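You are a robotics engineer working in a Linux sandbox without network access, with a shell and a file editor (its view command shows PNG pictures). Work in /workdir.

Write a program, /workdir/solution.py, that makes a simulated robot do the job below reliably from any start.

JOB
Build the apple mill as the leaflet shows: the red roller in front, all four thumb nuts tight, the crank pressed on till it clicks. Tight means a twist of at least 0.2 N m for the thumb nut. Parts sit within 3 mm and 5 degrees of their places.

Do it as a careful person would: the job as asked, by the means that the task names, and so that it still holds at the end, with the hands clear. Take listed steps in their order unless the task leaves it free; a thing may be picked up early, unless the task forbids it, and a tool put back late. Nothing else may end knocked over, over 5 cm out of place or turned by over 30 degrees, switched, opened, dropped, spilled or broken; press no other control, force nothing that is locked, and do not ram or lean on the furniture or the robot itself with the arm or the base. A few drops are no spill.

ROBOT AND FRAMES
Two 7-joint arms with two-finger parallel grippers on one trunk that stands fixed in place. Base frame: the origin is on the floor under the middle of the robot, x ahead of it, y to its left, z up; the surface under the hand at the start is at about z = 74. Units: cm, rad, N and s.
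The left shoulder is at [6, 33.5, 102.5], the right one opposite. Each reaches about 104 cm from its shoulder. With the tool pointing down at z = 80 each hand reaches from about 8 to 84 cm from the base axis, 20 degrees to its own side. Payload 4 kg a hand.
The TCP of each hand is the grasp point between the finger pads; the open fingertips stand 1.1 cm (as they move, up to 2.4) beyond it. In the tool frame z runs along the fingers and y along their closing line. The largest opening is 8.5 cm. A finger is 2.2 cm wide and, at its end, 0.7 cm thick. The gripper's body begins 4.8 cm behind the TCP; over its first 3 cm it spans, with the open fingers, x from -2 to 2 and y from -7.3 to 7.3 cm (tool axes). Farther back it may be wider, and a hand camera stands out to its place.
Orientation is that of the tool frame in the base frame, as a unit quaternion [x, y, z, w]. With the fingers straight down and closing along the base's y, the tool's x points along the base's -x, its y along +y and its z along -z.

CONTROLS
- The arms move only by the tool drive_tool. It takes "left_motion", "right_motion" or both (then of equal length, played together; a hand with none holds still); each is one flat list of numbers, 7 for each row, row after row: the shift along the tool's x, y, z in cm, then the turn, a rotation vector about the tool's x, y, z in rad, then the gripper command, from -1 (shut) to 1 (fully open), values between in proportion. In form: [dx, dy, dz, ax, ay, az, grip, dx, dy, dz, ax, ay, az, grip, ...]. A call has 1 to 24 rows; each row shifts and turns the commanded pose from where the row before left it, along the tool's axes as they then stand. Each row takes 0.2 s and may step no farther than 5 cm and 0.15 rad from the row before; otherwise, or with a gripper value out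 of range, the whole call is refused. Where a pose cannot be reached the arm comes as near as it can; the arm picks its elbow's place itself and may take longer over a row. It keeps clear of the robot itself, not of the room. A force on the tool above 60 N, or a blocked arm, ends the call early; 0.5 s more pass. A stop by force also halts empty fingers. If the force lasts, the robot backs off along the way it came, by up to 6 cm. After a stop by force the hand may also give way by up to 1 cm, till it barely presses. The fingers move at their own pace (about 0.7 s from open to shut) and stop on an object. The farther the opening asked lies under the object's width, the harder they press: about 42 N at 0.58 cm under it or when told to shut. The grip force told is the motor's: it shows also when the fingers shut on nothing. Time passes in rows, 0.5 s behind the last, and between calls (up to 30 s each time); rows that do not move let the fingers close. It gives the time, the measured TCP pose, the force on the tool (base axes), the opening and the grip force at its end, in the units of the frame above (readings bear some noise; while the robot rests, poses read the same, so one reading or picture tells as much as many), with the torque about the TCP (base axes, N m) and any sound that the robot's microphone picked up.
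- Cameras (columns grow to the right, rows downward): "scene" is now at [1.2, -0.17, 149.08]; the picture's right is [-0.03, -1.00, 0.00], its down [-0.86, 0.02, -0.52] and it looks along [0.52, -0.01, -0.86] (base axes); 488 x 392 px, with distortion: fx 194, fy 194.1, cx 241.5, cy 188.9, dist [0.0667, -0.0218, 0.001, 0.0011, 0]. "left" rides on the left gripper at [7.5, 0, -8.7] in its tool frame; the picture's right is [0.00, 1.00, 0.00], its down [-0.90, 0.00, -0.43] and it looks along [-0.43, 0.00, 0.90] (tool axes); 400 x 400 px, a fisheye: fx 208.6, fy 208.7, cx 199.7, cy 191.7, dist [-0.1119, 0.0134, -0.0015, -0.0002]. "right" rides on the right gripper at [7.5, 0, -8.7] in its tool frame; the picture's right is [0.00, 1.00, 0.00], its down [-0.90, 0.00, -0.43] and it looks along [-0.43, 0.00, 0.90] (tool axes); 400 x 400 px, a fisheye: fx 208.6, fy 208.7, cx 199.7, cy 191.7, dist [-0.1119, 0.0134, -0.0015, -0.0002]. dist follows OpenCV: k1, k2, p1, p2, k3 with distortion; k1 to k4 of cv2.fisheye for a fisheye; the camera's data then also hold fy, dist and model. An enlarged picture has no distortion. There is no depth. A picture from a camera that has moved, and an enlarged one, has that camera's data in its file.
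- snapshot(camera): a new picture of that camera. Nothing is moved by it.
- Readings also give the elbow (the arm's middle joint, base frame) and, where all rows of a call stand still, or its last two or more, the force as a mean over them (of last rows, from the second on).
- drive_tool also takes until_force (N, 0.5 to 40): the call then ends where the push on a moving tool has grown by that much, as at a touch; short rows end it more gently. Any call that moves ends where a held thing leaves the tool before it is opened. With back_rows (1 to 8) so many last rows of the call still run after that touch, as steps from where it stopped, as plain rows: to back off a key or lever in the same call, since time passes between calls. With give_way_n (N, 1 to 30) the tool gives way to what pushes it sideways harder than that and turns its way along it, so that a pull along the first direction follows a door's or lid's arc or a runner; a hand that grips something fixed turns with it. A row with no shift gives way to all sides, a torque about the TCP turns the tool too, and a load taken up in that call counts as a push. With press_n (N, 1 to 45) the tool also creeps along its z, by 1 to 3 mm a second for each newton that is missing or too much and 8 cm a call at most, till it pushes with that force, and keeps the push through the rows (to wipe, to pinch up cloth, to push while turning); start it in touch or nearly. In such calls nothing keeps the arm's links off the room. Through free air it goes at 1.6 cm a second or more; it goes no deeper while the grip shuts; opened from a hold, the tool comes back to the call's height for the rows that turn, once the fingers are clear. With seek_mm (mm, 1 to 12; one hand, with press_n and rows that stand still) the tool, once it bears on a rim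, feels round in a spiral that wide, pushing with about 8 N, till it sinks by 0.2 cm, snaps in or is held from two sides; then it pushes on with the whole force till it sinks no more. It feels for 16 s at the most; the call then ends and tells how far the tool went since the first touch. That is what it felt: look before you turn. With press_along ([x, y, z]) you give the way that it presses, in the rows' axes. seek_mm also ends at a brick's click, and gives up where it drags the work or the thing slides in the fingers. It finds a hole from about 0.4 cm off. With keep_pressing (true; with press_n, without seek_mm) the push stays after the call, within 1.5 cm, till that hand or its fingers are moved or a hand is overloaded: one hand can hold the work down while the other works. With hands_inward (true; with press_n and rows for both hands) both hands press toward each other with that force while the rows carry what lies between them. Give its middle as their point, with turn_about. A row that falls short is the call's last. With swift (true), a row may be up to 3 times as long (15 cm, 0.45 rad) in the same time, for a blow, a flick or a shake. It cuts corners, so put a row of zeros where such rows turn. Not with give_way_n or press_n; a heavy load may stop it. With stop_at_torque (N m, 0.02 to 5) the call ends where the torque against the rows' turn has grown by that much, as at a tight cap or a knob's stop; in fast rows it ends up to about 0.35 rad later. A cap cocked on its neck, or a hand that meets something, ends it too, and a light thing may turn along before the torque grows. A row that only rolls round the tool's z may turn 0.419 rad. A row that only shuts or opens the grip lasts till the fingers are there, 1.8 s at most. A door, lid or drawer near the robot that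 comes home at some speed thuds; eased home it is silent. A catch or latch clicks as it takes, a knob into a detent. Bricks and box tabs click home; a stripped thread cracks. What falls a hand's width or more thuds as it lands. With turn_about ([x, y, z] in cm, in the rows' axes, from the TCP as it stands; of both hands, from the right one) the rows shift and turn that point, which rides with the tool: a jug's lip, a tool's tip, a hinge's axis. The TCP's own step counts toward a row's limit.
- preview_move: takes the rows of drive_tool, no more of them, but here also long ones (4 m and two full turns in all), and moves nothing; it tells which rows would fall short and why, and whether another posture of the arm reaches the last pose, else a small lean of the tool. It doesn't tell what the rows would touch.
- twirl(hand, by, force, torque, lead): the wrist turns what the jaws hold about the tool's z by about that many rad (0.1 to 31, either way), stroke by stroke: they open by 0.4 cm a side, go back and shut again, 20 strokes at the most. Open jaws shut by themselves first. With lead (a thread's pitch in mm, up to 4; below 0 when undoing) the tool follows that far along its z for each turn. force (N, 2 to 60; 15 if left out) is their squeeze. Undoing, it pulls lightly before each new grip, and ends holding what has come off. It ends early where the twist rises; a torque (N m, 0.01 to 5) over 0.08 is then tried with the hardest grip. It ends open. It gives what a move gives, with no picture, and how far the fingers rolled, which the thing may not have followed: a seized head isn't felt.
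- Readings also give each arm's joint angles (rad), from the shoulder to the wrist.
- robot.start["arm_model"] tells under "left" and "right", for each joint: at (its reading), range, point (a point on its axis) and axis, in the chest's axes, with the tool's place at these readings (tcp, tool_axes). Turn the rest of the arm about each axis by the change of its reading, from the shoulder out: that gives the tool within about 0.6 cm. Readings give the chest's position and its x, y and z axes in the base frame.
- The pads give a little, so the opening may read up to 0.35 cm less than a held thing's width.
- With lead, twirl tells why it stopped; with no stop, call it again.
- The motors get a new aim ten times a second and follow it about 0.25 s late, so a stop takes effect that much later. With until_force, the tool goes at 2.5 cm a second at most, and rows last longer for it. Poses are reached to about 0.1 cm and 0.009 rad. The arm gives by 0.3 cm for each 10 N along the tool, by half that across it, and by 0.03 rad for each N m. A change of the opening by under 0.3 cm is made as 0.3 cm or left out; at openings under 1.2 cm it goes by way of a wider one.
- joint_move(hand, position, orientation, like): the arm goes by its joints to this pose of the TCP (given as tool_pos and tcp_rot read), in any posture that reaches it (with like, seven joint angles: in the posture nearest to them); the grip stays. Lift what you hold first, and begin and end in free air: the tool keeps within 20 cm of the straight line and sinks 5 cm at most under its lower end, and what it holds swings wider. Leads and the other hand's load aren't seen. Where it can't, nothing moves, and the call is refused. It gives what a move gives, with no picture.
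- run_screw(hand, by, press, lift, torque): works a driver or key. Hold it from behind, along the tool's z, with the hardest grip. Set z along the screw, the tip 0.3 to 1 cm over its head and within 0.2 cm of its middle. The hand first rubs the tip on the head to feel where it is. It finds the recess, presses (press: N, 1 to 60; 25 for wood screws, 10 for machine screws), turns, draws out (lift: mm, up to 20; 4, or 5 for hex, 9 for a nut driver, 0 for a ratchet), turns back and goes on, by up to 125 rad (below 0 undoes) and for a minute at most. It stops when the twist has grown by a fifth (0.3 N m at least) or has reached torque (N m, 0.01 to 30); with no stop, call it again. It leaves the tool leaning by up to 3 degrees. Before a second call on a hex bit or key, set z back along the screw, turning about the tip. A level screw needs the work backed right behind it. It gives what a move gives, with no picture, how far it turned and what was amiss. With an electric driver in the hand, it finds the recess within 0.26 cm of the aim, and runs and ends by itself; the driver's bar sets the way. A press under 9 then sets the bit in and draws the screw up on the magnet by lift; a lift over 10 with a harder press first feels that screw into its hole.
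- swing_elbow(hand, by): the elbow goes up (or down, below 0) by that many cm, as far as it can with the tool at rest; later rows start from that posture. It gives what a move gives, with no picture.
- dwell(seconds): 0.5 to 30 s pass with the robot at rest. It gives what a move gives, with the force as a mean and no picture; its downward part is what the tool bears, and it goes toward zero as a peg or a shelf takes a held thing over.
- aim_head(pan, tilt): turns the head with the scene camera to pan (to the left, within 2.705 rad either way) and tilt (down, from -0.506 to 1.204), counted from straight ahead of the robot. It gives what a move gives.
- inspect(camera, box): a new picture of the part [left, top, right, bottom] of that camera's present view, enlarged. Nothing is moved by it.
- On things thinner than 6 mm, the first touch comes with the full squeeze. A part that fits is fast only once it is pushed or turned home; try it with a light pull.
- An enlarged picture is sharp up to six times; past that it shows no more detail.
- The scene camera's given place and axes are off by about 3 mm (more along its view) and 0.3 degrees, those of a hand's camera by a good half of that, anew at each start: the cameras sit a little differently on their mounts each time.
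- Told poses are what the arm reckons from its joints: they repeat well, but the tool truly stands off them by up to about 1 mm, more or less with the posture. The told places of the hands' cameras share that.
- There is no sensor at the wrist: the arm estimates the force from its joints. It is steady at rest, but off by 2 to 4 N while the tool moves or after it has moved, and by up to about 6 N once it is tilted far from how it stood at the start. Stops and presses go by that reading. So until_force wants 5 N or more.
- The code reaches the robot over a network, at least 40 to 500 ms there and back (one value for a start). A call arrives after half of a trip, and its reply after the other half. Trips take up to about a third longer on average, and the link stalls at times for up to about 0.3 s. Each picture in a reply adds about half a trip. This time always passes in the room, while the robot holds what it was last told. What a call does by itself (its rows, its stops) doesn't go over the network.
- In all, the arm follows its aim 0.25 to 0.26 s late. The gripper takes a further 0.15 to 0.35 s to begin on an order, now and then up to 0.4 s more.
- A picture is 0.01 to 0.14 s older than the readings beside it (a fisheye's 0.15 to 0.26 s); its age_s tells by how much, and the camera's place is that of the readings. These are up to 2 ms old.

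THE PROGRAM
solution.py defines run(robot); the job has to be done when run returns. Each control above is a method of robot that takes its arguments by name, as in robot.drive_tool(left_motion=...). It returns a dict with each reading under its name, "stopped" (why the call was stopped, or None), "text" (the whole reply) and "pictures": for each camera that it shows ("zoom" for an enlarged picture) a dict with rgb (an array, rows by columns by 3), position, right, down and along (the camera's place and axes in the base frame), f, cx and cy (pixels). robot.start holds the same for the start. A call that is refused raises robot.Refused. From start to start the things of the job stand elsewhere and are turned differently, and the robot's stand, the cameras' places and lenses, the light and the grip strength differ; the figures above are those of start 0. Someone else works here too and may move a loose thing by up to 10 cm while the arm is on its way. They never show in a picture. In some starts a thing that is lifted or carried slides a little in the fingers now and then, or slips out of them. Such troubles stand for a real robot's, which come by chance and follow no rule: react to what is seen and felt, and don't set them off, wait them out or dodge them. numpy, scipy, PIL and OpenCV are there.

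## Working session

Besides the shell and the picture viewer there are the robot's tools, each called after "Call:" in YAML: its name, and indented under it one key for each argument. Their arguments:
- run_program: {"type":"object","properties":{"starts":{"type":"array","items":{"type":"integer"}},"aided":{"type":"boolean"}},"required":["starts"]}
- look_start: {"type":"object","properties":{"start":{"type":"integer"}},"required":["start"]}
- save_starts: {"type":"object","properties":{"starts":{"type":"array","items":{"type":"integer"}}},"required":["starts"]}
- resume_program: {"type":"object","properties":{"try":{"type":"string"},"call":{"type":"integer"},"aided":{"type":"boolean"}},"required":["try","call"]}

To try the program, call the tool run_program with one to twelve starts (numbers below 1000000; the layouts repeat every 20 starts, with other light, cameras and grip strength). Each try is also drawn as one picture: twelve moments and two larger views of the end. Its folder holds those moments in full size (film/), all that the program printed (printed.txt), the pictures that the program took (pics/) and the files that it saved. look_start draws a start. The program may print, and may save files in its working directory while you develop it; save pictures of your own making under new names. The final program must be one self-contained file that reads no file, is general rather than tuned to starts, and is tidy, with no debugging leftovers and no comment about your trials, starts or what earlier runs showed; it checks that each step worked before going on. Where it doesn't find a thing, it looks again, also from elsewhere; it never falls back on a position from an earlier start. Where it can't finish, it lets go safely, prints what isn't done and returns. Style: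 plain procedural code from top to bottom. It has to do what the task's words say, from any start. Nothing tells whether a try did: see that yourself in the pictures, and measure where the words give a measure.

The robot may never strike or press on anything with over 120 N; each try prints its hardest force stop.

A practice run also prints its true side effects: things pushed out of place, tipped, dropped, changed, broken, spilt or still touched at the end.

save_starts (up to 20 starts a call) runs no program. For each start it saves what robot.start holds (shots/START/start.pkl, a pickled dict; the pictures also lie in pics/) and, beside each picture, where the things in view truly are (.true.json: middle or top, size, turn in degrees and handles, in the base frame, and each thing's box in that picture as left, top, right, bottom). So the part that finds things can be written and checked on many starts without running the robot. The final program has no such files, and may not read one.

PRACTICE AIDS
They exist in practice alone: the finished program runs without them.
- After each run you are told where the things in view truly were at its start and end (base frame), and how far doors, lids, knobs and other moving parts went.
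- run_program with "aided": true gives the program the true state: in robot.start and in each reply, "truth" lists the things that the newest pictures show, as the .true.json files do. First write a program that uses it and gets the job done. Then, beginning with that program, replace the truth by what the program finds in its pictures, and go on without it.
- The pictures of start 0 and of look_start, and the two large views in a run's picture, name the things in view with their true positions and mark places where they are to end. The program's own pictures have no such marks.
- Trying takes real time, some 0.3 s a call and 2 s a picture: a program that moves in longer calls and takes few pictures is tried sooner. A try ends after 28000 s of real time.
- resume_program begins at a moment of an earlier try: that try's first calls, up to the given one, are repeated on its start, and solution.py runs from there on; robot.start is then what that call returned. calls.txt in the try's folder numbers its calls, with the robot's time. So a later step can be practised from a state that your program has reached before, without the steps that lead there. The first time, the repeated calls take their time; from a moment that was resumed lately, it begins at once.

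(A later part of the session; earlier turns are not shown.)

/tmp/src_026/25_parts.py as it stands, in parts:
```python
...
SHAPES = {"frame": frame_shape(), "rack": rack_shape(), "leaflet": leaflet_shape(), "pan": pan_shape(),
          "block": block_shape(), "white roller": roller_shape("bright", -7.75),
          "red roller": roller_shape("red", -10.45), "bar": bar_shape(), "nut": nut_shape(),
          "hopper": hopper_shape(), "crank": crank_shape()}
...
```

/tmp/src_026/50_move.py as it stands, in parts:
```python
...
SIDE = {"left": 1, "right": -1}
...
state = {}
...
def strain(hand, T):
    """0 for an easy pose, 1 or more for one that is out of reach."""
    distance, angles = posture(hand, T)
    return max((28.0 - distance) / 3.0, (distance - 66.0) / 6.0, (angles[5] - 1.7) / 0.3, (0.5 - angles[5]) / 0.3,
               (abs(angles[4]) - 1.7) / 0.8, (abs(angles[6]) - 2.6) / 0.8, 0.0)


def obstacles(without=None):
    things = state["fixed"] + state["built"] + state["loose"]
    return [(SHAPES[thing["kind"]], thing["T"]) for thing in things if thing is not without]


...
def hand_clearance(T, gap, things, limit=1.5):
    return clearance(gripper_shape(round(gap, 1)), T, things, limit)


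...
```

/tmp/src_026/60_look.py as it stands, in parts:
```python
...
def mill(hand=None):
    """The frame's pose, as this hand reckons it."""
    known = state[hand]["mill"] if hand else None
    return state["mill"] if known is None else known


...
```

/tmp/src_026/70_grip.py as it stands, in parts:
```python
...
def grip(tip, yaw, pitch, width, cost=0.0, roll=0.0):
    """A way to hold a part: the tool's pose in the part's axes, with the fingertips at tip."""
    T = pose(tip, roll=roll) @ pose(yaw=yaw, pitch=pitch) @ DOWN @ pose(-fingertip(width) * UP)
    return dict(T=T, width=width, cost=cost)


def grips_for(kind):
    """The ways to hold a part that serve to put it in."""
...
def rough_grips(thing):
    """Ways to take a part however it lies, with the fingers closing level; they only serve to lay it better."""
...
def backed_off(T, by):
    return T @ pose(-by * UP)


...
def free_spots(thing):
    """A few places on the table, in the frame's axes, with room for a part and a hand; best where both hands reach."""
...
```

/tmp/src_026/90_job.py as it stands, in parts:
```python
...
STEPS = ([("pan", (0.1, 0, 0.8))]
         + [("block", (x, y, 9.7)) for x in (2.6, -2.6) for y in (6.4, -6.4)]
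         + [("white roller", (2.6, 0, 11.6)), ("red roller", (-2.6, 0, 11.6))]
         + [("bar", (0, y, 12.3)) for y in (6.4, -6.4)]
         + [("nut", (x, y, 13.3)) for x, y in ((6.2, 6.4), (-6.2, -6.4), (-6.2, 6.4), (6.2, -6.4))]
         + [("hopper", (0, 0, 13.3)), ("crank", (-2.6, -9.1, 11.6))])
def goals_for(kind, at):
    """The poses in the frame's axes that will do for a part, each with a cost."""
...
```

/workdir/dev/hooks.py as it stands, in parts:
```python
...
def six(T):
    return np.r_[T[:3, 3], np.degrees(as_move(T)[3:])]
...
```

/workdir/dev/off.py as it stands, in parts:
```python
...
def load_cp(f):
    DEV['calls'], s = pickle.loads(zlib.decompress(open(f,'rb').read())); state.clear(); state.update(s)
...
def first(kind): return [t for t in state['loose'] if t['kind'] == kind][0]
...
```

```bash
cd /workdir && ls runs/026_start12 | head -30; head -60 runs/026_start12/log.txt | cut -c1-200; cat > dev/t11.py <<'E'
exec(open('/workdir/dev/off.py').read())
import sys
load_cp(glob.glob('/workdir/runs/026_start%s/cp_*ready.bin'%sys.argv[1])[0])
th=first('pan'); print(six(th['T']), six(inv(mill())@th['T']), six(mill()))
for t in state['fixed']+state['loose']: print(t['kind'],six(inv(mill())@t['T']))
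goals=goals_for(*STEPS[0])
for g in grips_for('pan')+rough_grips(th):
    pick=th['T']@g['T']; print(six(pick),g['width'],np.array([strain(h,backed_off(pick,b)) for h in SIDE for b in (0,8)]),np.array([hand_clearance(backed_off(pick,b),g['width']+1,obstacles(th),2) for b in (0,3,7)]))
E
python3 dev/t11.py 12; python3 dev/t11.py 18
```

```text
077_over.jpg
077_over.pkl
081_over.jpg
081_over.pkl
085_over.jpg
085_over.pkl
089_over.jpg
089_over.pkl
093_over.jpg
093_over.pkl
097_over.jpg
097_over.pkl
101_over.jpg
101_over.pkl
105_over.jpg
105_over.pkl
109_over.jpg
109_over.pkl
113_over.jpg
113_over.pkl
117_over.jpg
117_over.pkl
121_over.jpg
121_over.pkl
125_over.jpg
125_over.pkl
129_over.jpg
129_over.pkl
133_over.jpg
133_over.pkl
[2|8]     joint_move | q [ 0.12  0.13  1.29  1.57 -0.13  1.54  1.87]
[3|10]     joint_move | q [-0.25  0.08  0.83  1.56 -0.06  1.53  1.78]
[4|12]     joint_move | q [-0.64  0.07  0.39  1.55 -0.03  1.52  1.73]
[5|14]     joint_move | q [-0.93  0.08  0.07  1.54 -0.01  1.52  1.7 ]
[8|22]     joint_move | q [-0.65  0.07  0.38  1.55 -0.02  1.52  1.73]
[9|23]     joint_move | q [-0.93  0.07  0.07  1.54 -0.    1.52  1.7 ]
[21|26] found hopper 0.75 [ 54.14 -42.95  74.06  -0.     0.   130.72]
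[21|26] found pan 0.85 [51.98 46.53 74.03  0.    0.   13.87]
[21|26] found crank 0.69 [ 34.12 -24.22  74.06 -79.39  50.4  -50.41]
[21|26] found bar 0.89 [ 51.94 -15.93  74.06   0.     0.   173.75]
[21|26] found bar 0.71 [ 50.8  -22.7   74.06   0.     0.   173.95]
[21|26] found block 0.81 [31.99 32.11 74.03  0.   -0.   48.25]
[21|26] found block 0.79 [29.33  1.6  74.04 -0.   -0.    5.38]
[21|26] found block 0.75 [ 58.06  28.29  74.03   0.    -0.   116.87]
[21|26] found block 0.73 [29.86 39.6  74.03  0.   -0.   96.63]
[21|26] found nut 0.81 [ 50.17 -10.42  74.05   0.     0.     0.01]
[21|26] found nut 0.78 [45.09 -9.94 74.04 -0.    0.    0.01]
[21|26] found nut 0.77 [ 41.36 -14.73  74.04   0.     0.     0.01]
[21|26] found nut 0.75 [30.45 -6.87 74.04 -0.    0.    0.01]
[23|60]     joint_move | q [ 0.64  0.56 -0.48  0.97  0.25  1.66  1.76]
[24|61]     joint_move | q [ 0.83  0.51 -0.08  0.98  0.04  1.64  1.9 ]
[27|63] cal right 0.75 [48.6   2.75 74.22 -0.04  0.14  0.01]
[31|69] cal right 0.77 [48.59  3.2  74.18  0.09  0.23  0.01]
[33|76]     joint_move | q [ 0.92  0.49  0.23  1.2   0.07  1.27 -0.75]
[36|78] cal right 0.65 [49.09  3.36 74.25  0.06  0.03  0.05]
[38|84]     joint_move | q [ 0.81  0.73  0.1   1.03  0.07  1.5  -2.32]
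[41|86] cal right 0.77 [49.31  2.88 74.21 -0.04  0.08  0.06]
[45|92] cal right 0.71 [49.2   3.3  74.25  0.03  0.13  0.02]
[45|92] correction right [ 0.32  0.1   0.22 -0.02  0.06  0.01] [48.96  3.02 74.03  0.    0.02  0.03]
[47|99]     joint_move | q [-0.73  0.07  0.29  1.55 -0.02  1.52  1.72]
[50|107]     joint_move | q [ 0.49  0.44 -0.49  1.16  0.2   1.59  1.86]
[51|109]     joint_move | q [ 0.75  0.4  -0.04  1.17  0.01  1.58  2.01]
[54|110] cal left 0.79 [49.1   3.08 73.94 -0.03  0.1   0.1 ]
[58|116] cal left 0.8 [49.07  3.19 73.95 -0.02  0.08  0.17]
[60|123]     joint_move | q [ 0.82  0.39  0.21  1.36  0.08  1.19 -0.66]
[63|125] cal left 0.7 [48.9   3.13 73.95  0.1   0.19  0.16]
[65|131]     joint_move | q [ 0.73  0.63  0.1   1.22  0.08  1.4  -2.24]
[68|133] cal left 0.8 [48.99  3.   73.9  -0.06  0.36  0.13]
[72|139] cal left 0.78 [48.95  3.16 73.91  0.26  0.32  0.22]
[72|139] correction left [-0.03 -0.04 -0.04  0.05  0.1   0.01] [49.04  3.11 73.95  0.    0.02  0.17]
[72|139] frame [49.04  3.11 73.95  0.    0.02  0.17] [48.96  3.02 74.03  0.    0.02  0.03] {}
[72|139] CHECKPOINT ready
[72|139] MISHAP there is no way to grip the pan
[74|146]     joint_move | q [-0.4   0.17 -0.03  1.85 -0.17  0.79  0.47]
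[77|148] found pan 0.85 [52.61 46.31 73.95 -0.    0.   13.59]
[77|148] MISHAP there is no way to grip the pan
[81|152] found pan 0.85 [52.61 46.31 73.95 -0.    0.   13.59]
[81|152] MISHAP there is no way to grip the pan
[85|156] found pan 0.85 [52.61 46.3  73.95 -0.    0.   13.59]
[85|156] MISHAP there is no way to grip the pan
[89|160] found pan 0.87 [52.61 46.31 73.95 -0.    0.   13.6 ]
[89|160] MISHAP there is no way to grip the pan
[93|164] found pan 0.86 [52.61 46.31 73.95 -0.    0.   13.58]
[93|164] MISHAP there is no way to grip the pan
[97|168] found pan 0.87 [52.61 46.31 73.95 -0.    0.   13.57]
[97|168] MISHAP there is no way to grip the pan
[101|173] found pan 0.86 [52.61 46.31 73.95 -0.    0.   13.59]
[101|173] MISHAP there is no way to grip the pan
[105|177] found pan 0.87 [52.61 46.31 73.95 -0.    0.   13.6 ]
[105|177] MISHAP there is no way to grip the pan
[52.41 46.28 73.94  0.    0.   13.87] [ 3.5  43.17 -0.01 -0.01 -0.02 13.7 ] [49.04  3.11 73.95  0.    0.02  0.17]
frame [ 0.  0.  0. -0.  0. -0.]
leaflet [14.17 26.6   0.06 -0.02 -0.01 -2.93]
rack [-1.09 22.47 -0.   -0.01 -0.02  0.13]
red roller [-4.99 22.48  3.1  -0.01 -0.02  0.14]
white roller [ 2.81 22.48  3.1  -0.01 -0.02  0.13]
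hopper [  5.39 -46.32   0.02  -0.03  -0.   130.55]
pan [ 3.5  43.17 -0.01 -0.01 -0.02 13.7 ]
crank [-14.58 -27.53   0.01 -79.32  50.52 -50.55]
bar [  3.27 -19.29   0.01  -0.04   0.01 173.58]
bar [  2.1  -26.06   0.01  -0.04   0.   173.78]
block [-16.54  28.8   -0.02  -0.01  -0.02  48.08]
block [-19.29  -1.7   -0.01  -0.01  -0.02   5.21]
block [  9.52  24.91  -0.01  -0.03  -0.01 116.7 ]
block [-18.65  36.3   -0.02  -0.02  -0.02  96.46]
nut [  1.51 -13.78   0.01  -0.    -0.02  -0.16]
nut [ -3.57 -13.28   0.    -0.    -0.02  -0.16]
nut [ -7.31 -18.07  -0.    -0.    -0.02  -0.16]
nut [-18.2  -10.17  -0.01  -0.    -0.02  -0.16]
[ 42.79  43.91  78.84 -19.94 163.88   2.63] 2.2 [1.57 0.66 2.49 2.46] [2 2 2]
[ 42.41  43.81  78.69 -18.73 154.     4.15] 2.2 [1.68 1.39 1.97 1.81] [2 2 2]
[  42.79   43.91   78.84 -175.4   -21.34  -23.09] 2.2 [1.57 0.66 2.49 2.46] [2 2 2]
[  42.41   43.81   78.69 -171.6   -20.88  -38.04] 2.2 [1.68 1.39 1.97 1.81] [2 2 2]
[  43.38   44.05   79.02   21.74 -178.68   -0.  ] 2.2 [0.61 0.61 3.37 3.55] [2 2 2]
[  43.83   44.16   78.96   19.94 -163.88    2.62] 2.2 [0.63 0.63 4.29 4.67] [2 2 2]
[ 42.94  43.94  78.96 -19.94 163.88   2.62] 2.2 [1.54 0.64 2.51 2.48] [2 2 2]
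[  44.25   44.27   78.78   18.13 -149.05    4.86] 2.2 [0.64 0.64 5.2  5.77] [2 2 2]
[ 42.52  43.84  78.78 -18.13 149.05   4.86] 2.2 [1.85 2.38 1.77 1.55] [2 2 2]
[  44.49   44.33   78.6    16.93 -139.14    6.16] 2.2 [0.64 0.64 5.77 6.45] [2 2 2]
[ 42.27  43.78  78.6  -16.93 139.14   6.16] 2.2 [3.47 4.71 1.39 1.07] [1.57 2.   2.  ]
[  44.71   44.38   78.38   15.72 -129.23    7.33] 2.2 [0.64 1.29 6.29 7.08] [2.   1.47 0.52]
[ 42.06  43.73  78.38 -15.72 129.23   7.33] 2.2 [4.6  6.78 1.12 0.72] [-0.23  1.7   2.  ]
[  43.38   44.05   79.02 -178.68  -21.74    0.  ] 2.2 [0.   0.   3.37 3.55] [2 2 2]
[  42.94   43.94   78.96 -175.4   -21.34  -23.09] 2.2 [1.54 0.64 2.51 2.48] [2 2 2]
[ 43.83  44.16  78.96 175.4   21.34 -23.09] 2.2 [0.   0.   4.29 4.67] [2 2 2]
[  42.52   43.84   78.78 -169.24  -20.59  -45.35] 2.2 [1.85 2.38 1.77 1.55] [2 2 2]
[ 44.25  44.27  78.78 169.24  20.59 -45.35] 2.2 [0.   0.   5.2  5.77] [2 2 2]
[  42.27   43.78   78.6  -163.63  -19.91  -59.56] 2.2 [3.47 4.71 1.39 1.07] [2 2 2]
[ 44.49  44.33  78.6  163.63  19.91 -59.56] 2.2 [0.   0.31 5.77 6.45] [2 2 2]
[  42.06   43.73   78.38 -156.88  -19.09  -73.16] 2.2 [4.6  6.78 1.12 0.72] [2 2 2]
[ 44.71  44.38  78.38 156.88  19.09 -73.16] 2.2 [0.23 1.29 6.29 7.08] [2.   1.47 0.52]
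[  53.32   54.29   74.11    0.01    0.01 -141.13] [   4.34   46.31    0.05    0.02    0.01 -141.13] [48.98  7.98 74.07 -0.    0.01  0.  ]
frame [ 0.  0.  0.  0. -0.  0.]
leaflet [15.14 13.99  0.14  0.08 -0.01  5.33]
rack [-0.88 22.54  0.    0.02 -0.01 -0.24]
red roller [-4.79 22.52  3.1   0.   -0.01 -0.39]
white roller [ 3.01 22.53  3.1   0.02 -0.01 -0.24]
hopper [  7.87 -36.04  -0.05  -0.01  -0.02 129.4 ]
pan [   4.34   46.31    0.05    0.02    0.01 -141.13]
crank [ -8.34 -29.25  -0.05 -55.76  87.04 -87.05]
bar [ 14.   -13.69   0.    -0.02  -0.01 175.22]
bar [ 17.33 -19.62   0.01   0.    -0.01  -3.14]
block [ 9.7  20.82  0.01 -0.   -0.01 28.75]
block [ -8.17  45.98   0.05  -0.01  -0.01 148.73]
block [-19.45  30.99   0.04  -0.01  -0.01 102.47]
block [-13.71   0.51  -0.    -0.    -0.01  70.26]
nut [-15.49 -14.58  -0.01   0.    -0.01   0.01]
nut [-20.81 -22.65  -0.01   0.    -0.01   0.01]
nut [-10.83 -14.63  -0.05   0.    -0.01   0.01]
nut [-15.83  -4.4   -0.01   0.    -0.01   0.01]
[ 61.04  60.51  79.01 163.8   57.79 -21.56] 2.2 [0.56 1.08 8.38 8.82] [2 2 2]
[ 61.34  60.76  78.87 158.54  55.93 -35.14] 2.2 [1.43 2.11 9.23 9.84] [2 2 2]
[  61.04   60.51   79.01   55.13 -156.27    7.25] 2.2 [0.56 1.08 8.38 8.82] [2 2 2]
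[  61.34   60.76   78.87   51.91 -147.14   11.5 ] 2.2 [1.43 2.11 9.23 9.84] [2 2 2]
[  60.56   60.13   79.19 -169.75  -59.89    0.  ] 2.2 [0.   0.   7.05 7.19] [2 2 2]
[  60.2    59.84   79.13 -163.79  -57.79  -21.56] 2.2 [0.   0.   5.73 5.55] [2 2 2]
[ 60.92  60.41  79.13 163.79  57.79 -21.56] 2.2 [0.53 1.06 8.36 8.8 ] [2 2 2]
[  59.87   59.57   78.95 -155.54  -54.87  -41.68] 2.2 [1.19 1.   4.49 3.98] [2 2 2]
[ 61.25  60.68  78.95 155.54  54.87 -41.68] 2.2 [ 1.79  2.54  9.58 10.28] [2 2 2]
[  59.67   59.41   78.77 -148.9   -52.53  -54.19] 2.2 [1.1  0.89 3.78 3.05] [2 2 2]
[ 61.45  60.84  78.77 148.9   52.53 -54.19] 2.2 [ 2.55  3.43 10.32 11.16] [2 2 2]
[  59.5    59.27   78.56 -141.43  -49.9   -65.95] 2.2 [1.3  1.21 3.19 2.28] [2 2 2]
[ 61.62  60.98  78.56 141.43  49.9  -65.95] 2.2 [ 3.23  4.23 10.97 11.94] [2 2 2]
[ 60.56  60.13  79.19 -59.89 169.75   0.  ] 2.2 [0.41 0.41 7.05 7.19] [2 2 2]
[  60.92   60.41   79.13   55.13 -156.26    7.26] 2.2 [0.53 1.06 8.36 8.8 ] [2 2 2]
[ 60.2   59.84  79.13 -55.13 156.26   7.26] 2.2 [0.24 0.26 5.73 5.55] [2 2 2]
[  61.25   60.68   78.95   50.29 -142.54   13.47] 2.2 [ 1.79  2.54  9.58 10.28] [2 2 2]
[ 59.87  59.57  78.95 -50.29 142.54  13.47] 2.2 [1.19 1.   4.49 3.98] [2 2 2]
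[  61.45   60.84   78.77   47.02 -133.28   17.11] 2.2 [ 2.55  3.43 10.32 11.16] [2 2 2]
[ 59.67  59.41  78.77 -47.02 133.28  17.11] 2.2 [1.1  0.89 3.78 3.05] [2 2 2]
[  61.62   60.98   78.56   43.73 -123.96   20.39] 2.2 [ 3.23  4.23 10.97 11.94] [2 2 2]
[ 59.5   59.27  78.56 -43.73 123.96  20.39] 2.2 [1.3  1.21 3.19 2.28] [2 2 2]
```

```bash
cd /workdir && cat > dev/t11.py <<'E'
exec(open('/workdir/dev/off.py').read())
import sys
load_cp(glob.glob('/workdir/runs/026_start%s/cp_*ready.bin'%sys.argv[1])[0])
th=first('pan'); print(six(th['T']), six(inv(mill())@th['T']), six(mill()))
print(SHAPES['pan']['radius'], free_spots(th))
goals=goals_for(*STEPS[0])
for g in grips_for('pan'):
    put=mill()@goals[0][1]@g['T']; print(six(put),[np.round([strain(h,put),strain(h,backed_off(put,6))],2) for h in SIDE], hand_clearance(put,3.1,obstacles(th),2))
for lean in (0,5,8,10,12,15,20,25):
  for yaw,s in ((0,-1),(180,1)):
    g=grip((-9.3,0,2.6),yaw,s*lean,2.2)
    put=mill()@goals[0][1]@g['T']; pick=th['T']@g['T']; print(lean,yaw,[np.round([strain(h,put),strain(h,backed_off(put,6)),strain(h,pick),strain(h,backed_off(pick,8))],2) for h in SIDE], hand_clearance(put,3.1,obstacles(th),2))
E
python3 dev/t11.py 12; python3 dev/t11.py 18
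```

```text
[52.41 46.28 73.94  0.    0.   13.87] [ 3.5  43.17 -0.01 -0.01 -0.02 13.7 ] [49.04  3.11 73.95  0.    0.02  0.17]
11.889814969123783 []
[ 39.23   3.08  79.65  -0.25 165.02   0.04] [array([0.4, 0. ]), array([0., 0.])] 1.3455129627538893
[ 38.84   3.08  79.51  -0.23 155.02   0.06] [array([0.4 , 0.08]), array([0.11, 0.  ])] 1.9439483409034972
[  39.23    3.08   79.65 -178.44   -0.27  -23.45] [array([0.4, 0. ]), array([0., 0.])] 1.3455129627538893
[  38.84    3.08   79.51 -175.7    -0.26  -38.91] [array([0.4 , 0.08]), array([0.11, 0.  ])] 1.9439483409034954
0 0 [array([0.  , 0.  , 0.61, 0.61]), array([0.  , 0.  , 3.37, 3.55])] -0.18700281998558954
0 180 [array([0., 0., 0., 0.]), array([0.  , 0.  , 3.37, 3.55])] -0.18700281998559043
5 0 [array([0.  , 0.  , 0.59, 0.59]), array([0.  , 0.  , 3.07, 3.17])] 0.48416807954876395
5 180 [array([0.  , 0.  , 0.49, 0.  ]), array([0.  , 0.  , 3.07, 3.17])] 0.48416807954876306
8 0 [array([0.05, 0.  , 0.8 , 0.58]), array([0.  , 0.  , 2.89, 2.95])] 0.8307012386852337
8 180 [array([0.05, 0.  , 0.8 , 0.  ]), array([0.  , 0.  , 2.89, 2.95])] 0.8307012386852337
10 0 [array([0.17, 0.  , 1.02, 0.56]), array([0.  , 0.  , 2.77, 2.81])] 0.9987444573327116
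10 180 [array([0.17, 0.  , 1.02, 0.13]), array([0.  , 0.  , 2.77, 2.81])] 0.9987444573327098
12 0 [array([0.28, 0.  , 1.24, 0.55]), array([0.  , 0.  , 2.66, 2.67])] 1.116131234052852
12 180 [array([0.28, 0.  , 1.24, 0.34]), array([0.  , 0.  , 2.66, 2.67])] 1.116131234052852
15 0 [array([0.4 , 0.  , 1.57, 0.66]), array([0.  , 0.  , 2.49, 2.46])] 1.3455129627538893
15 180 [array([0.4 , 0.  , 1.57, 0.66]), array([0.  , 0.  , 2.49, 2.46])] 1.3455129627538893
20 0 [array([0.49, 0.06, 1.6 , 1.23]), array([0.11, 0.  , 2.22, 2.13])] 1.6610766173274003
20 180 [array([0.49, 0.06, 1.6 , 1.23]), array([0.11, 0.  , 2.22, 2.13])] 1.6610766173274003
25 0 [array([0.4 , 0.08, 1.68, 1.39]), array([0.11, 0.  , 1.97, 1.81])] 1.9439483409034972
25 180 [array([0.4 , 0.08, 1.68, 1.39]), array([0.11, 0.  , 1.97, 1.81])] 1.9439483409034954
[  53.32   54.29   74.11    0.01    0.01 -141.13] [   4.34   46.31    0.05    0.02    0.01 -141.13] [48.98  7.98 74.07 -0.    0.01  0.  ]
11.889814969123783 []
[ 39.17   7.98  79.77  -0.   165.01  -0.01] [array([0.67, 0.13]), array([0., 0.])] 1.345512962753891
[ 38.78   7.98  79.62  -0.   155.01  -0.01] [array([0.53, 0.3 ]), array([0., 0.])] 1.5024881850205332
[ 39.17   7.98  79.77 178.46   0.    23.48] [array([0.67, 0.13]), array([0., 0.])] 1.3455129627538893
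[ 38.78   7.98  79.62 175.73   0.    38.94] [array([0.53, 0.3 ]), array([0., 0.])] 1.5024881850205332
0 0 [array([0., 0., 0., 0.]), array([0.  , 0.  , 7.05, 7.19])] -0.18700281998558954
0 180 [array([0.  , 0.  , 0.41, 0.41]), array([0.  , 0.  , 7.05, 7.19])] -0.18700281998559043
5 0 [array([0.08, 0.  , 0.  , 0.  ]), array([0.  , 0.  , 7.5 , 7.74])] 0.48416807954877017
5 180 [array([0.08, 0.  , 0.44, 0.43]), array([0.  , 0.  , 7.5 , 7.74])] 0.4841680795487693
8 0 [array([0.29, 0.  , 0.  , 0.32]), array([0.  , 0.  , 7.77, 8.07])] 0.8307012386852337
8 180 [array([0.29, 0.  , 0.45, 0.44]), array([0.  , 0.  , 7.77, 8.07])] 0.8307012386852337
10 0 [array([0.42, 0.  , 0.1 , 0.54]), array([0.  , 0.  , 7.94, 8.29])] 0.9987444573327044
10 180 [array([0.42, 0.  , 0.45, 0.54]), array([0.  , 0.  , 7.94, 8.29])] 0.9987444573327044
12 0 [array([0.54, 0.  , 0.29, 0.76]), array([0.  , 0.  , 8.12, 8.5 ])] 1.1161312340528378
12 180 [array([0.54, 0.  , 0.45, 0.76]), array([0.  , 0.  , 8.12, 8.5 ])] 1.1161312340528378
15 0 [array([0.67, 0.13, 0.56, 1.08]), array([0.  , 0.  , 8.38, 8.82])] 1.345512962753891
15 180 [array([0.67, 0.13, 0.56, 1.08]), array([0.  , 0.  , 8.38, 8.82])] 1.3455129627538893
20 0 [array([0.72, 0.3 , 1.  , 1.6 ]), array([0.  , 0.  , 8.81, 9.34])] 1.6076812891804684
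20 180 [array([0.72, 0.3 , 1.  , 1.6 ]), array([0.  , 0.  , 8.81, 9.34])] 1.6076812891804684
25 0 [array([0.53, 0.3 , 1.43, 2.11]), array([0.  , 0.  , 9.23, 9.84])] 1.5024881850205332
25 180 [array([0.53, 0.3 , 1.43, 2.11]), array([0.  , 0.  , 9.23, 9.84])] 1.5024881850205332
```

View /workdir/runs/026_start15/086_heldpan.jpg

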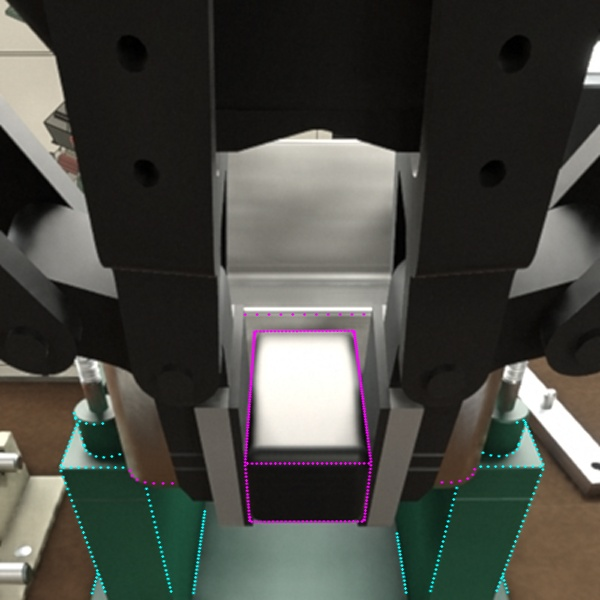

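```bash
cd /workdir && sed -n '/CHECKPOINT ready/,$p' runs/026_start15/log.txt | grep -v joint_move | head -40 | cut -c1-260; for s in 0 3 5 8 13 14 16 17 19; do echo == $s; sed -n '/CHECKPOINT ready/,/CHECKPOINT pan/p' runs/026_start$s/log.txt | grep -E "plan|held|slid|placed|MISHAP" | head -8| cut -c1-230; done
```

```text
[70|136] CHECKPOINT ready
[70|136] plan pan left  [ -9.92   0.     4.9    0.   165.     0.  ] 4.6 -3.5
[75|144] look pan [0.76 0.41 0.14] [ 0.02  0.08  0.    0.01 -0.   -0.21]
[78|152] gripped 2.21 2.2 [-0.02 -0.02  0.06 -0.05 -0.02 -0.1 ]
[81|155]    wide 0.75 0.76 [-0.04 -0.03  0.07  0.04 -1.48  0.  ]
[86|164]    wide 0.65 0.66 [-0.01 -0.02  0.01  0.12 -1.51 -0.49]
[86|164] held 0.65 [ 0.   -0.02  0.    0.   -1.38 -0.4 ] frame 0.75 215 [-0.01 -0.03  0.  ] 0.0 TRUE [-0.05  0.02 -0.13] yaw -90.0 tilt 0
[86|164] off [ 0.13  0.03  0.2   0.02 -1.31  0.15]
[89|167]    wide 0.61 0.61 [-0.   -0.02  0.    0.03 -1.38 -0.47]
[89|167] held 0.61 [-0.   -0.02 -0.   -0.   -1.31 -0.39] frame 0.76 203 [-0.02 -0.04  0.01] 0.01 TRUE [-0.06  0.02 -0.16] yaw -90.0 tilt 2
[89|167] off [-0.03  0.04 -0.09  0.15  0.26  0.15]
[91|173]     drive_tool | stopped in row 12 (left hand): TOUCH
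[91|173] MISHAP the pan met something between the walls
[96|180]    wide 0.64 0.66 [-0.13 -0.04  0.02  0.97  1.18  1.41]
[96|180] held 0.64 [-0.12 -0.04  0.    0.33  1.16  1.46] frame 0.75 208 [-0.   -0.02 -0.  ] -0.0 TRUE [-0.07  0.27 -0.18] yaw -90.0 tilt 5
[96|180] off [-0.14 -0.28 -0.38  0.38  2.52 -1.58]
[99|182]    wide 0.65 0.63 [-0.28 -0.09  0.24  0.17  2.96 -0.43]
[99|182] held 0.65 [-0.12 -0.11 -0.    0.15  1.32 -0.09] frame 0.74 205 [-0.03 -0.01 -0.  ] -0.0 TRUE [-0.13  0.13 -0.13] yaw -89.0 tilt 2
[99|182] off [-0.03  0.11 -0.06 -0.49  0.    1.37]
[102|185]    wide 0.62 0.65 [-0.22 -0.11  0.15 -0.06  2.77 -0.78]
[102|185] held 0.62 [-0.12 -0.11 -0.    0.12  1.31 -0.11] frame 0.74 208 [-0.   -0.02  0.01] 0.0 TRUE [-0.12  0.11 -0.15] yaw -90.0 tilt 2
[102|185] off [-0.07 -0.   -0.07 -0.02  0.11 -0.16]
[105|192]     drive_tool | stopped in row 12 (left hand): TOUCH
[105|192] MISHAP the pan met something between the walls
[110|199]    wide 0.62 0.62 [-0.26 -0.12  0.19 -0.39  2.71 -0.41]
[110|199] held 0.62 [-0.13 -0.12 -0.    0.07  1.24  0.1 ] frame 0.72 215 [-0.04 -0.04  0.  ] -0.0 TRUE [-0.13  0.17 -0.21] yaw -90.0 tilt 2
[110|199] off [ 0.1   0.02  0.02  0.16 -0.18  0.  ]
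[113|206]     drive_tool | stopped in row 12 (left hand): TOUCH
[113|206] MISHAP the pan met something between the walls
[118|219]     drive_tool | stopped in row 12 (left hand): TOUCH
[120|222] plan pan left  [ -9.92   0.     4.9  178.46  -0.    23.49] 4.6 -3.5
[127|236] look pan [0.9  0.87 0.54] [-0.04 -0.18 -0.   -0.   -0.    0.12]
[130|243] gripped 2.21 2.2 [ 0.01 -0.   -0.06 -0.23 -0.08  0.15]
[133|246]    wide 0.8 0.81 [ 0.05 -0.02 -0.05  0.15 -0.11 -0.1 ]
[138|255]    wide 0.82 0.8 [ 0.09 -0.03 -0.04  0.13 -0.08 -0.16]
[138|255] held 0.82 [ 0.06 -0.04 -0.    0.13  0.1  -0.13] frame 0.97 81 [-0.    0.08 -0.01] 0.0 TRUE [-0.04  0.04  0.04] yaw -90.0 tilt 0
[138|255] off [ 0.04 -0.01  0.03  0.21 -0.12  0.08]
[142|264]     drive_tool | stopped in row 12 (left hand): TOUCH
[142|264] MISHAP the pan met something between the walls
[147|270]    wide 0.82 0.81 [ 0.09 -0.05 -0.04  0.32 -0.11  0.25]
== 0
[67|127] plan pan left  [ -9.92   0.     4.9    0.   165.     0.  ] 4.6 -3.2
[85|158] held 0.63 [ 0.06 -0.08 -0.    0.04 -0.98 -0.06] frame 0.85 203 [ 0.01 -0.02 -0.  ] -0.01 TRUE [-0.08  0.16 -0.01] yaw -90.0 tilt 0
[88|169] slid [ 0.01 -0.04  0.39  0.09 -0.15 -0.03] [ 1.2 -0.2 -2.2]
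[93|175] placed pan [0.74 0.64 0.4  0.22] [ 0.04 -0.04  0.  ] [-0.07 -0.21  0.09] TRUE [-0.06  0.1   0.1 ] yaw -90.0 tilt 0
== 3
[70|131] plan pan left  [ -9.92   0.     4.9    0.   165.     0.  ] 4.6 -3.6
[87|162] held 0.56 [-0.19  0.02  0.01 -0.06  2.27  0.19] frame 0.88 196 [ 0.01 -0.03  0.  ] -0.01 TRUE [-0.13  0.02  0.3 ] yaw -90.0 tilt 0
[90|165] held 0.56 [-0.18 -0.    0.    0.13  2.31  0.88] frame 0.84 190 [-0.01 -0.03 -0.  ] -0.0 TRUE [-0.13  0.15  0.34] yaw -90.0 tilt 2
[95|178] slid [-0.   -0.04  0.19  0.19  0.21 -0.66] [-0.3  0.3  0. ]
[100|183] placed pan [0.67 0.68 0.49 0.23] [-0.02  0.01  0.02] [-0.69 -0.18 -0.12] TRUE [-0.02  0.04  0.06] yaw -90.0 tilt 0
== 5
[80|152] plan pan left  [ -9.92   0.     4.9    0.   165.     0.  ] 4.6 -3.2
[99|193] held 0.61 [-0.2  -0.09 -0.    0.    2.22 -0.61] frame 0.68 216 [-0.06  0.01  0.  ] -0.01 TRUE [-0.18 -0.03  0.21] yaw -90.0 tilt 0
[102|195] held 0.56 [-0.21 -0.09 -0.    0.01  2.21 -0.51] frame 0.73 202 [-0.06  0.    0.01] -0.01 TRUE [-0.22  0.05  0.15] yaw -91.0 tilt 2
[105|206] slid [ 0.02 -0.09  0.19 -0.14  0.15 -0.02] [-2.9  0.1 -1.5]
[110|212] placed pan [0.57 0.41 0.24 0.21] [-0.01 -0.05 -0.03] [ 0.19  0.74 -0.58] TRUE [-0.22 -0.06 -0.01] yaw -90.0 tilt 0
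== 8
[67|122] plan pan left  [ -9.92   0.     4.9    0.   165.     0.  ] 4.6 -3.1
[84|151] held 0.57 [ 0.01  0.05  0.   -0.11 -1.25  0.48] frame 0.77 222 [0.02 0.02 0.01] -0.01 TRUE [ 0.06 -0.03 -0.22] yaw -90.0 tilt 0
[87|153] held 0.58 [ 0.02  0.05 -0.    0.02 -1.26  0.32] frame 0.78 219 [0.02 0.02 0.  ] -0.0 TRUE [ 0.02 -0.   -0.16] yaw -90.0 tilt 1
[90|164] slid [-0.    0.11  0.35  0.04  0.2   0.05] [-0.4  0.4 -2.4]
[95|170] placed pan [0.7  0.45 0.35 0.28] [ 0.02 -0.07 -0.14] [0.32 0.24 0.19] TRUE [-0.01  0.06  0.1 ] yaw -90.0 tilt 0
== 13
[70|154] plan pan left  [ -9.92   0.     4.9    0.   165.     0.  ] 4.6 -3.5
[87|190] held 0.6 [ 0.02  0.    0.    0.   -0.93  0.44] frame 0.71 214 [-0.   -0.01  0.  ] -0.02 TRUE [-0.06  0.05 -0.09] yaw -90.0 tilt 0
[90|202] slid [-0.07  0.1   0.28  0.14  0.05 -0.08] [-0.3  2.1 -1.6]
[95|208] placed pan [0.7  0.46 0.37 0.24] [ 0.01 -0.05 -0.01] [-0.04 -0.57  0.21] TRUE [-0.11  0.18  0.03] yaw -90.0 tilt 0
== 14
[75|157] plan pan left  [ -9.92   0.     4.9    0.   165.     0.  ] 4.6 -3.4
[91|187] held 0.66 [ 0.06  0.07  0.   -0.04 -0.59 -0.21] frame 0.82 204 [-0.03 -0.01 -0.01] -0.01 TRUE [ 0.01  0.04 -0.  ] yaw -90.0 tilt 0
[96|201] slid [0.01 0.03 0.21 0.17 0.06 0.13] [-1.8 -0.1  0.2]
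[101|208] placed pan [0.58 0.52 0.54 0.25] [ 0.05  0.03 -0.04] [-1.44  0.71  1.01] TRUE [-0.18 -0.1   0.04] yaw -90.0 tilt 0
== 16
[70|130] plan pan left  [ -9.92   0.     4.9    0.   165.     0.  ] 4.6 -3.6
[87|162] held 0.5 [-0.24 -0.01  0.    0.01  1.66  0.18] frame 0.73 204 [-0.07  0.04 -0.  ] 0.0 TRUE [-0.22  0.05  0.29] yaw -90.0 tilt 0
[92|166] held 0.48 [-0.25 -0.01  0.    0.1   1.71  0.43] frame 0.75 187 [-0.09  0.03  0.  ] -0.0 TRUE [-0.15  0.15  0.31] yaw -90.0 tilt 2
[96|178] slid [0.05 0.13 0.19 0.15 0.27 0.02] [-2.4 -0.8 -2.6]
[101|183] placed pan [0.39 0.35 0.35 0.21] [ 0.05  0.01 -0.02] [-1.79  0.43 -0.26] TRUE [-0.23  0.14  0.07] yaw -89.0 tilt 0
[101|183] MISHAP the pan is not to be seen in its place
== 17
[68|122] plan pan left  [ -9.92   0.     4.9    0.   165.     0.  ] 4.6 -3.5
[85|155] held 0.61 [-0.2  -0.02  0.    0.02  2.35 -0.22] frame 0.79 190 [-0.02 -0.04  0.01] -0.0 TRUE [-0.18 -0.03  0.29] yaw -90.0 tilt 0
[88|157] held 0.57 [-0.2  -0.05 -0.01  0.28  2.38  0.78] frame 0.76 190 [-0.02 -0.02  0.01] -0.01 TRUE [-0.13  0.12  0.31] yaw -90.0 tilt 2
[91|159] held 0.52 [-0.2  -0.07 -0.    0.29  2.41  0.45] frame 0.77 186 [-0.   -0.02  0.01] -0.01 TRUE [-0.14  0.14  0.29] yaw -89.0 tilt 2
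[94|170] slid [-0.04  0.09  0.12 -0.06  0.24 -0.14] [-1.5  0.6 -3.7]
[99|175] placed pan [0.6  0.52 0.47 0.29] [-0.02 -0.01  0.04] [-0.12 -0.52 -0.03] TRUE [-0.11  0.17  0.07] yaw -90.0 tilt 0
== 19
[76|157] plan pan left  [ -9.92   0.     4.9    0.   165.     0.  ] 4.6 -3.4
[93|194] held 0.71 [-0.21 -0.07  0.01  0.16  2.34  0.28] frame 0.8 200 [-0.01  0.05 -0.02] -0.01 TRUE [-0.15  0.09  0.37] yaw -90.0 tilt 0
[96|197] held 0.67 [-0.21 -0.06  0.01  0.26  2.29  0.4 ] frame 0.79 186 [ 0.    0.04 -0.  ] -0.01 TRUE [-0.2   0.15  0.31] yaw -89.0 tilt 2
[99|209] slid [ 0.06  0.11  0.18 -0.03  0.15 -0.13] [-0.6  0.   0.8]
[104|215] placed pan [0.71 0.57 0.47 0.25] [ 0.01 -0.   -0.03] [-0.54 -0.42 -0.43] TRUE [-0.03  0.29  0.1 ] yaw -90.0 tilt 0
```

View /workdir/runs/026_start16/101_placedpan.jpg

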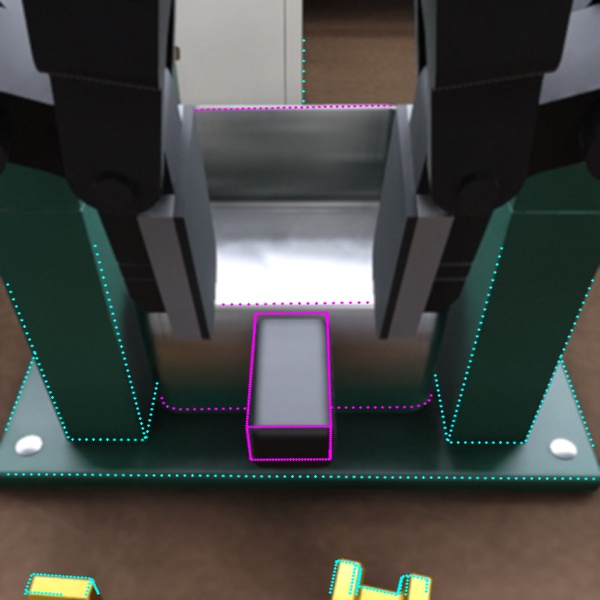

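```bash
cd /workdir && cat > dev/t12.py <<'E'
exec(open('/workdir/dev/off.py').read())
import sys
load_cp(glob.glob('/workdir/runs/026_start%s/cp_*ready.bin'%sys.argv[1])[0])
for t in state['fixed']+state['loose']: print(t['kind'],six(inv(mill())@t['T']))
E
python3 dev/t12.py 15; ls runs/026_start15 runs/026_start15/film | head -80; grep -n "" runs/026_start15/calls.txt | sed -n 86,96p | cut -c1-250
```

```text
frame [ 0. -0.  0. -0.  0. -0.]
leaflet [15.86 18.96 -0.01 -0.05 -0.   -0.6 ]
rack [-1.03 22.43 -0.03 -0.   -0.01 -0.11]
red roller [-4.96 22.42  3.07  0.   -0.01  0.14]
white roller [ 2.87 22.42  3.07 -0.   -0.01 -0.11]
hopper [  9.3  -35.54   0.03  -0.01   0.   106.18]
pan [  1.93  46.36  -0.03  -0.01  -0.01 106.84]
crank [ -11.51  -40.01    1.33    3.65    1.19 -143.61]
bar [ 11.24 -15.83   0.04   0.    -0.01  12.81]
bar [  3.3  -23.59   0.03   0.    -0.01   0.54]
block [-13.45  27.79  -0.03  -0.01  -0.01 128.53]
block [-20.16   0.6   -0.     0.    -0.01  12.77]
block [-11.01   5.51  -0.    -0.01  -0.01 155.24]
block [-12.14  36.88  -0.03   0.    -0.01  20.6 ]
nut [ -4.77 -18.21  -0.     0.    -0.01   0.09]
nut [-17.8   -3.94  -0.     0.    -0.01   0.09]
nut [-18.96  -9.03  -0.     0.    -0.01   0.09]
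nut [-15.73 -25.44  -0.     0.    -0.01   0.09]
runs/026_start15:
075_lookpan.jpg
075_lookpan.pkl
086_heldpan.jpg
086_heldpan.pkl
089_heldpan.jpg
089_heldpan.pkl
096_heldpan.jpg
096_heldpan.pkl
099_heldpan.jpg
099_heldpan.pkl
102_heldpan.jpg
102_heldpan.pkl
110_heldpan.jpg
110_heldpan.pkl
127_lookpan.jpg
127_lookpan.pkl
138_heldpan.jpg
138_heldpan.pkl
147_heldpan.jpg
147_heldpan.pkl
156_heldpan.jpg
156_heldpan.pkl
161_heldpan.jpg
161_heldpan.pkl
178_lookpan.jpg
178_lookpan.pkl
190_heldpan.jpg
190_heldpan.pkl
193_heldpan.jpg
193_heldpan.pkl
200_heldpan.jpg
200_heldpan.pkl
205_heldpan.jpg
205_heldpan.pkl
214_heldpan.jpg
214_heldpan.pkl
232_lookpan.jpg
232_lookpan.pkl
243_heldpan.jpg
243_heldpan.pkl
252_heldpan.jpg
252_heldpan.pkl
255_heldpan.jpg
255_heldpan.pkl
259_heldpan.jpg
259_heldpan.pkl
266_heldpan.jpg
266_heldpan.pkl
calls.txt
cp_070_ready.bin
film
film.png
log.txt
pics
printed.txt
solution.py

runs/026_start15/film:
00_0s.png
01_21s.png
02_63s.png
03_94s.png
04_119s.png
05_151s.png
06_177s.png
07_221s.png
08_279s.png
09_346s.png
10_428s.png
11_509s.png
86:86 164.4 s inspect
87:87 165.8 s drive_tool
88:88 166.7 s drive_tool
89:89 166.8 s inspect
90:90 168.3 s drive_tool
91:91 173.3 s drive_tool
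92:92 175.4 s drive_tool
93:93 177.5 s drive_tool
94:94 178.8 s drive_tool
95:95 179.6 s drive_tool
96:96 179.8 s inspect
```

```bash
cd /workdir && for s in 13 3 5 0; do echo == $s; sed -n '/CHECKPOINT hopper/,$p' runs/026_start$s/log.txt | grep -v joint_move | head -36 | cut -c1-220; done; ls runs/026_start13/*crank*.jpg runs/026_start3/*crank*.jpg
```

```text
== 13
[487|1716] CHECKPOINT hopper
[487|1716] plan crank right  [ -1.01  -2.81   0.    37.89 104.09 104.09] 5.0 -3.1
[493|1732] look crank [0.63 0.63 0.21 0.2 ] [-0.07  0.13  0.02 -0.    0.   -0.36]
[496|1741] gripped 2.58 2.6 [ 0.01  0.    0.08 -0.   -0.02  0.13]
[499|1744]    wide 0.69 0.7 [-0.01 -0.01  0.06  0.14 -0.33 -0.01]
[505|1757]    wide 0.75 0.71 [-0.03 -0.01  0.08  0.17  0.05 -0.  ]
[505|1757] held 0.75 [ 0.02 -0.01  0.02  0.12  0.23  0.06] frame 0.59 223 [ 0.   -0.12 -0.01] 0.01 TRUE [-0.04 -0.05 -0.02] yaw -179.0 tilt 90
[505|1757] off [-0.03  0.15 -0.07 -0.18  0.25  0.2 ]
[507|1763]     drive_tool | stopped in row 15 (right hand): TOUCH
[507|1763] down [ 0.06  0.16 -0.01 -0.25  0.21  0.01] [ 0.  -1.2 -1.1]
[508|1765] press 16.0 [ -2.49 -11.76  12.51 -98.03 -97.64 -44.84] [ -2.9 -15.7   0.6]
[509|1767] press 24.0 [ -2.49 -11.73  12.53 -98.77 -97.76 -44.59] [ -6.7 -24.6   2.9]
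[517|1782]     drive_tool | stopped in row 11 (right hand): TOUCH
[518|1784]     drive_tool | heard: snap
[518|1784] press 32.0 [  -2.53  -13.62   12.64 -102.15 -101.6   -41.31] [ -8.8 -29.9   2.1]
[525|1797] placed crank [0.69 0.69 0.69 0.43 0.43 0.47 0.48 0.46 0.48] [0.07 0.07 0.  ] [-0.07  0.24 -0.72] TRUE [-0.01  0.14 -0.16] yaw -180.0 tilt 90
[525|1797] CHECKPOINT crank
== 3
[485|1548] CHECKPOINT hopper
[485|1548] plan crank right  [  -0.     -2.78    1.74 -115.23  115.23   22.4 ] 5.0 -2.2
[490|1558] look crank [0.63 0.63 0.29 0.19] [ 0.2  -0.13  0.04 -0.   -0.    0.4 ]
[493|1565] gripped 2.59 2.6 [-0.03 -0.   -0.04 -0.19  0.06  0.13]
[496|1568]    wide 0.81 0.81 [ 0.01  0.01 -0.    0.4   0.56  0.5 ]
[497|1571]     drive_tool | heard: thud / stopped in row 13 (right hand): the held thing left the tool; the commanded pose is now the measured one
[497|1571] MISHAP the crank slipped out of the fingers
[503|1580] found crank 0.71 [  38.69  -24.18   75.25 -127.67  123.96    3.23]
[503|1580] plan crank right aside [  6.8   -4.39  -1.92 -25.68 -21.25 -86.98] 4.3 -2.6
[508|1596] look crank [0.68 0.68 0.27 0.15] [ 0.    0.03  0.05 -0.   -0.   -0.23]
[511|1604] gripped 1.87 1.9 [-0.02  0.04  0.05  0.13 -0.02 -0.12]
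[517|1618]     drive_tool | stopped in row 12 (right hand): TOUCH
[519|1621] plan crank right  [  0.    -3.08  -1.59 -23.51 -23.51 -87.75] 5.0 -2.7
[523|1626] look crank [0.56 0.56 0.21 0.11] [ 0.13 -0.05  0.05  0.01 -0.   -0.14]
[526|1633] gripped 2.59 2.6 [-0.01 -0.05 -0.03 -0.07  0.04 -0.01]
[527|1634]     drive_tool | stopped in row 5 (right hand): the held thing left the tool; the commanded pose is now the measured one
[527|1634] MISHAP the crank slipped out of the fingers
[531|1640] found crank 0.63 [ 49.75 -44.22  73.95 -89.93   4.14  -4.14]
[531|1640] plan crank right  [  0.    -3.08  -1.59 -23.51 -23.51 -87.75] 5.0 0.3
[535|1645] look crank [0.56 0.55 0.21 0.15] [ 0.01 -0.    0.05  0.01 -0.   -0.5 ]
[538|1652] gripped 2.59 2.6 [ 0.05  0.   -0.    0.13  0.04  0.2 ]
[541|1655]    wide 0.68 0.75 [-0.04 -0.03  0.08 -0.56  0.73 -0.64]
[546|1665]    wide 0.79 0.81 [0.02 0.04 0.07 0.56 0.02 0.22]
[546|1665] held 0.79 [ 0.01 -0.04  0.    0.22  0.49 -0.33] frame 0.72 345 [-0.03 -0.12 -0.03] 0.0 TRUE [ 0.02  0.07 -0.04] yaw 180.0 tilt 90
[546|1665] off [-0.05  0.08  0.01  0.46 -0.29 -0.11]
[548|1670]     drive_tool | stopped in row 15 (right hand): TOUCH
[548|1670] down [-0.03  0.17  0.02  0.22 -0.35  0.02] [ 1.4 -1.  -0.8]
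[549|1672] press 16.0 [  -3.01  -12.07   13.12 -107.97  101.64   13.63] [ -2.4 -16.8   0.8]
[550|1674] press 24.0 [  -2.96  -12.01   13.14 -107.73  102.33   13.02] [ -3.1 -23.8   1.3]
[558|1691] GAVE UP crank the crank did not click
== 5
[548|1719] CHECKPOINT hopper
[548|1719] plan crank right  [  -0.     -3.08    1.59 -110.4   110.4    29.58] 5.0 -0.9
[553|1730] look crank [0.71 0.7  0.27 0.19] [-0.12  0.13 -0.07  0.    0.    0.13]
[557|1739] gripped 2.59 2.6 [ 0.01  0.01  0.06  0.12 -0.03 -0.27]
[560|1742]    wide 0.79 0.78 [-0.    0.01  0.01  0.64  0.44  0.4 ]
[565|1752]    wide 0.86 0.86 [0.01 0.   0.03 0.71 0.25 0.32]
[565|1752] held 0.86 [ 0.03 -0.01  0.    0.35  0.14  0.04] frame 0.84 232 [-0.06 -0.08 -0.02] 0.01 TRUE [-0.02 -0.09 -0.01] yaw 0.0 tilt 90
[565|1752] off [ 0.04  0.08 -0.09 -0.36 -0.35  0.1 ]
[568|1758]     drive_tool | stopped in row 15 (right hand): TOUCH
[568|1758] down [-0.01  0.2   0.04  0.03 -0.29 -0.04] [ 1.3 -3.7 -0.1]
[569|1760] press 16.0 [  -1.84  -11.96   12.93  110.51 -127.19  -63.19] [  0.1 -15.3   0.7]
[570|1762] press 24.0 [  -1.8   -11.92   12.93  110.19 -127.17  -62.47] [ -1.6 -24.1   0.6]
[580|1782] GAVE UP crank the crank did not click
== 0
[475|1539] CHECKPOINT hopper
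[475|1539] plan crank right  [  -0.     -2.78    1.74 -115.23  115.23   22.4 ] 5.0 -1.5
[480|1547] look crank [0.68 0.68 0.22 0.17] [ 0.07 -0.11 -0.01  0.   -0.   -0.29]
[483|1555] gripped 2.6 2.6 [-0.02 -0.   -0.02 -0.14  0.33 -0.19]
[486|1558]    wide 0.74 0.74 [-0.06 -0.03 -0.01  0.38  0.87  0.46]
[492|1570]    wide 0.85 0.86 [-0.09 -0.11 -0.04 -1.87  1.09  1.24]
[492|1570] held 0.85 [-0.1  -0.04 -0.   -0.82  1.13  1.74] frame 0.81 238 [-0.   -0.05 -0.01] -0.0 TRUE [ 0.04 -0.1  -0.03] yaw 0.0 tilt 90
[492|1570] off [ 0.04  0.13 -0.02 -1.03  1.3  -1.12]
[495|1573]    wide 0.85 0.86 [-0.1  -0.07 -0.03 -1.43  1.25  1.55]
[495|1573] held 0.85 [-0.1  -0.04  0.   -0.85  1.11  1.73] frame 0.8 252 [ 0.   -0.08 -0.01] -0.01 TRUE [ 0.   -0.13  0.  ] yaw 2.0 tilt 91
[495|1573] off [ 0.01  0.02 -0.01 -0.09  0.06  0.1 ]
[497|1578] down [ 0.11  0.29  0.06 -0.46  0.13 -0.41] [-0.5 -5.7 -2.2]
[498|1580] press 16.0 [  -1.58  -11.7    13.1   112.84 -122.69  -53.76] [ -2.2 -16.   -1.1]
[499|1581] press 24.0 [  -1.56  -11.65   13.08  112.61 -122.44  -53.3 ] [ -3.8 -23.7   0.3]
[509|1602]     drive_tool | stopped in row 10 (right hand): TOUCH
[510|1604]     drive_tool | heard: snap
[510|1604] press 32.0 [  -2.48  -13.71   12.51 -101.77 -100.97  -41.08] [ -6.6 -30.3   4.9]
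[517|1615] placed crank [0.65 0.65 0.65 0.44 0.65 0.44 0.41 0.43 0.45] [0.09 0.1  0.01] [-0.54 -2.3  -0.69] TRUE [ 0.03  0.03 -0.03] yaw 1.0 tilt 90
[525|1632] placed crank [0.66 0.66 0.65 0.42 0.65 0.44 0.4  0.43 0.44] [0.07 0.06 0.02] [-0.4  -2.1  -0.74] TRUE [-0.03  0.07 -0.04] yaw 1.0 tilt 90
[525|1632] CHECKPOINT crank
runs/026_start13/493_lookcrank.jpg
runs/026_start13/505_heldcrank.jpg
runs/026_start13/525_placedcrank.jpg
runs/026_start3/490_lookcrank.jpg
runs/026_start3/508_lookcrank.jpg
runs/026_start3/523_lookcrank.jpg
runs/026_start3/535_lookcrank.jpg
runs/026_start3/546_heldcrank.jpg
```

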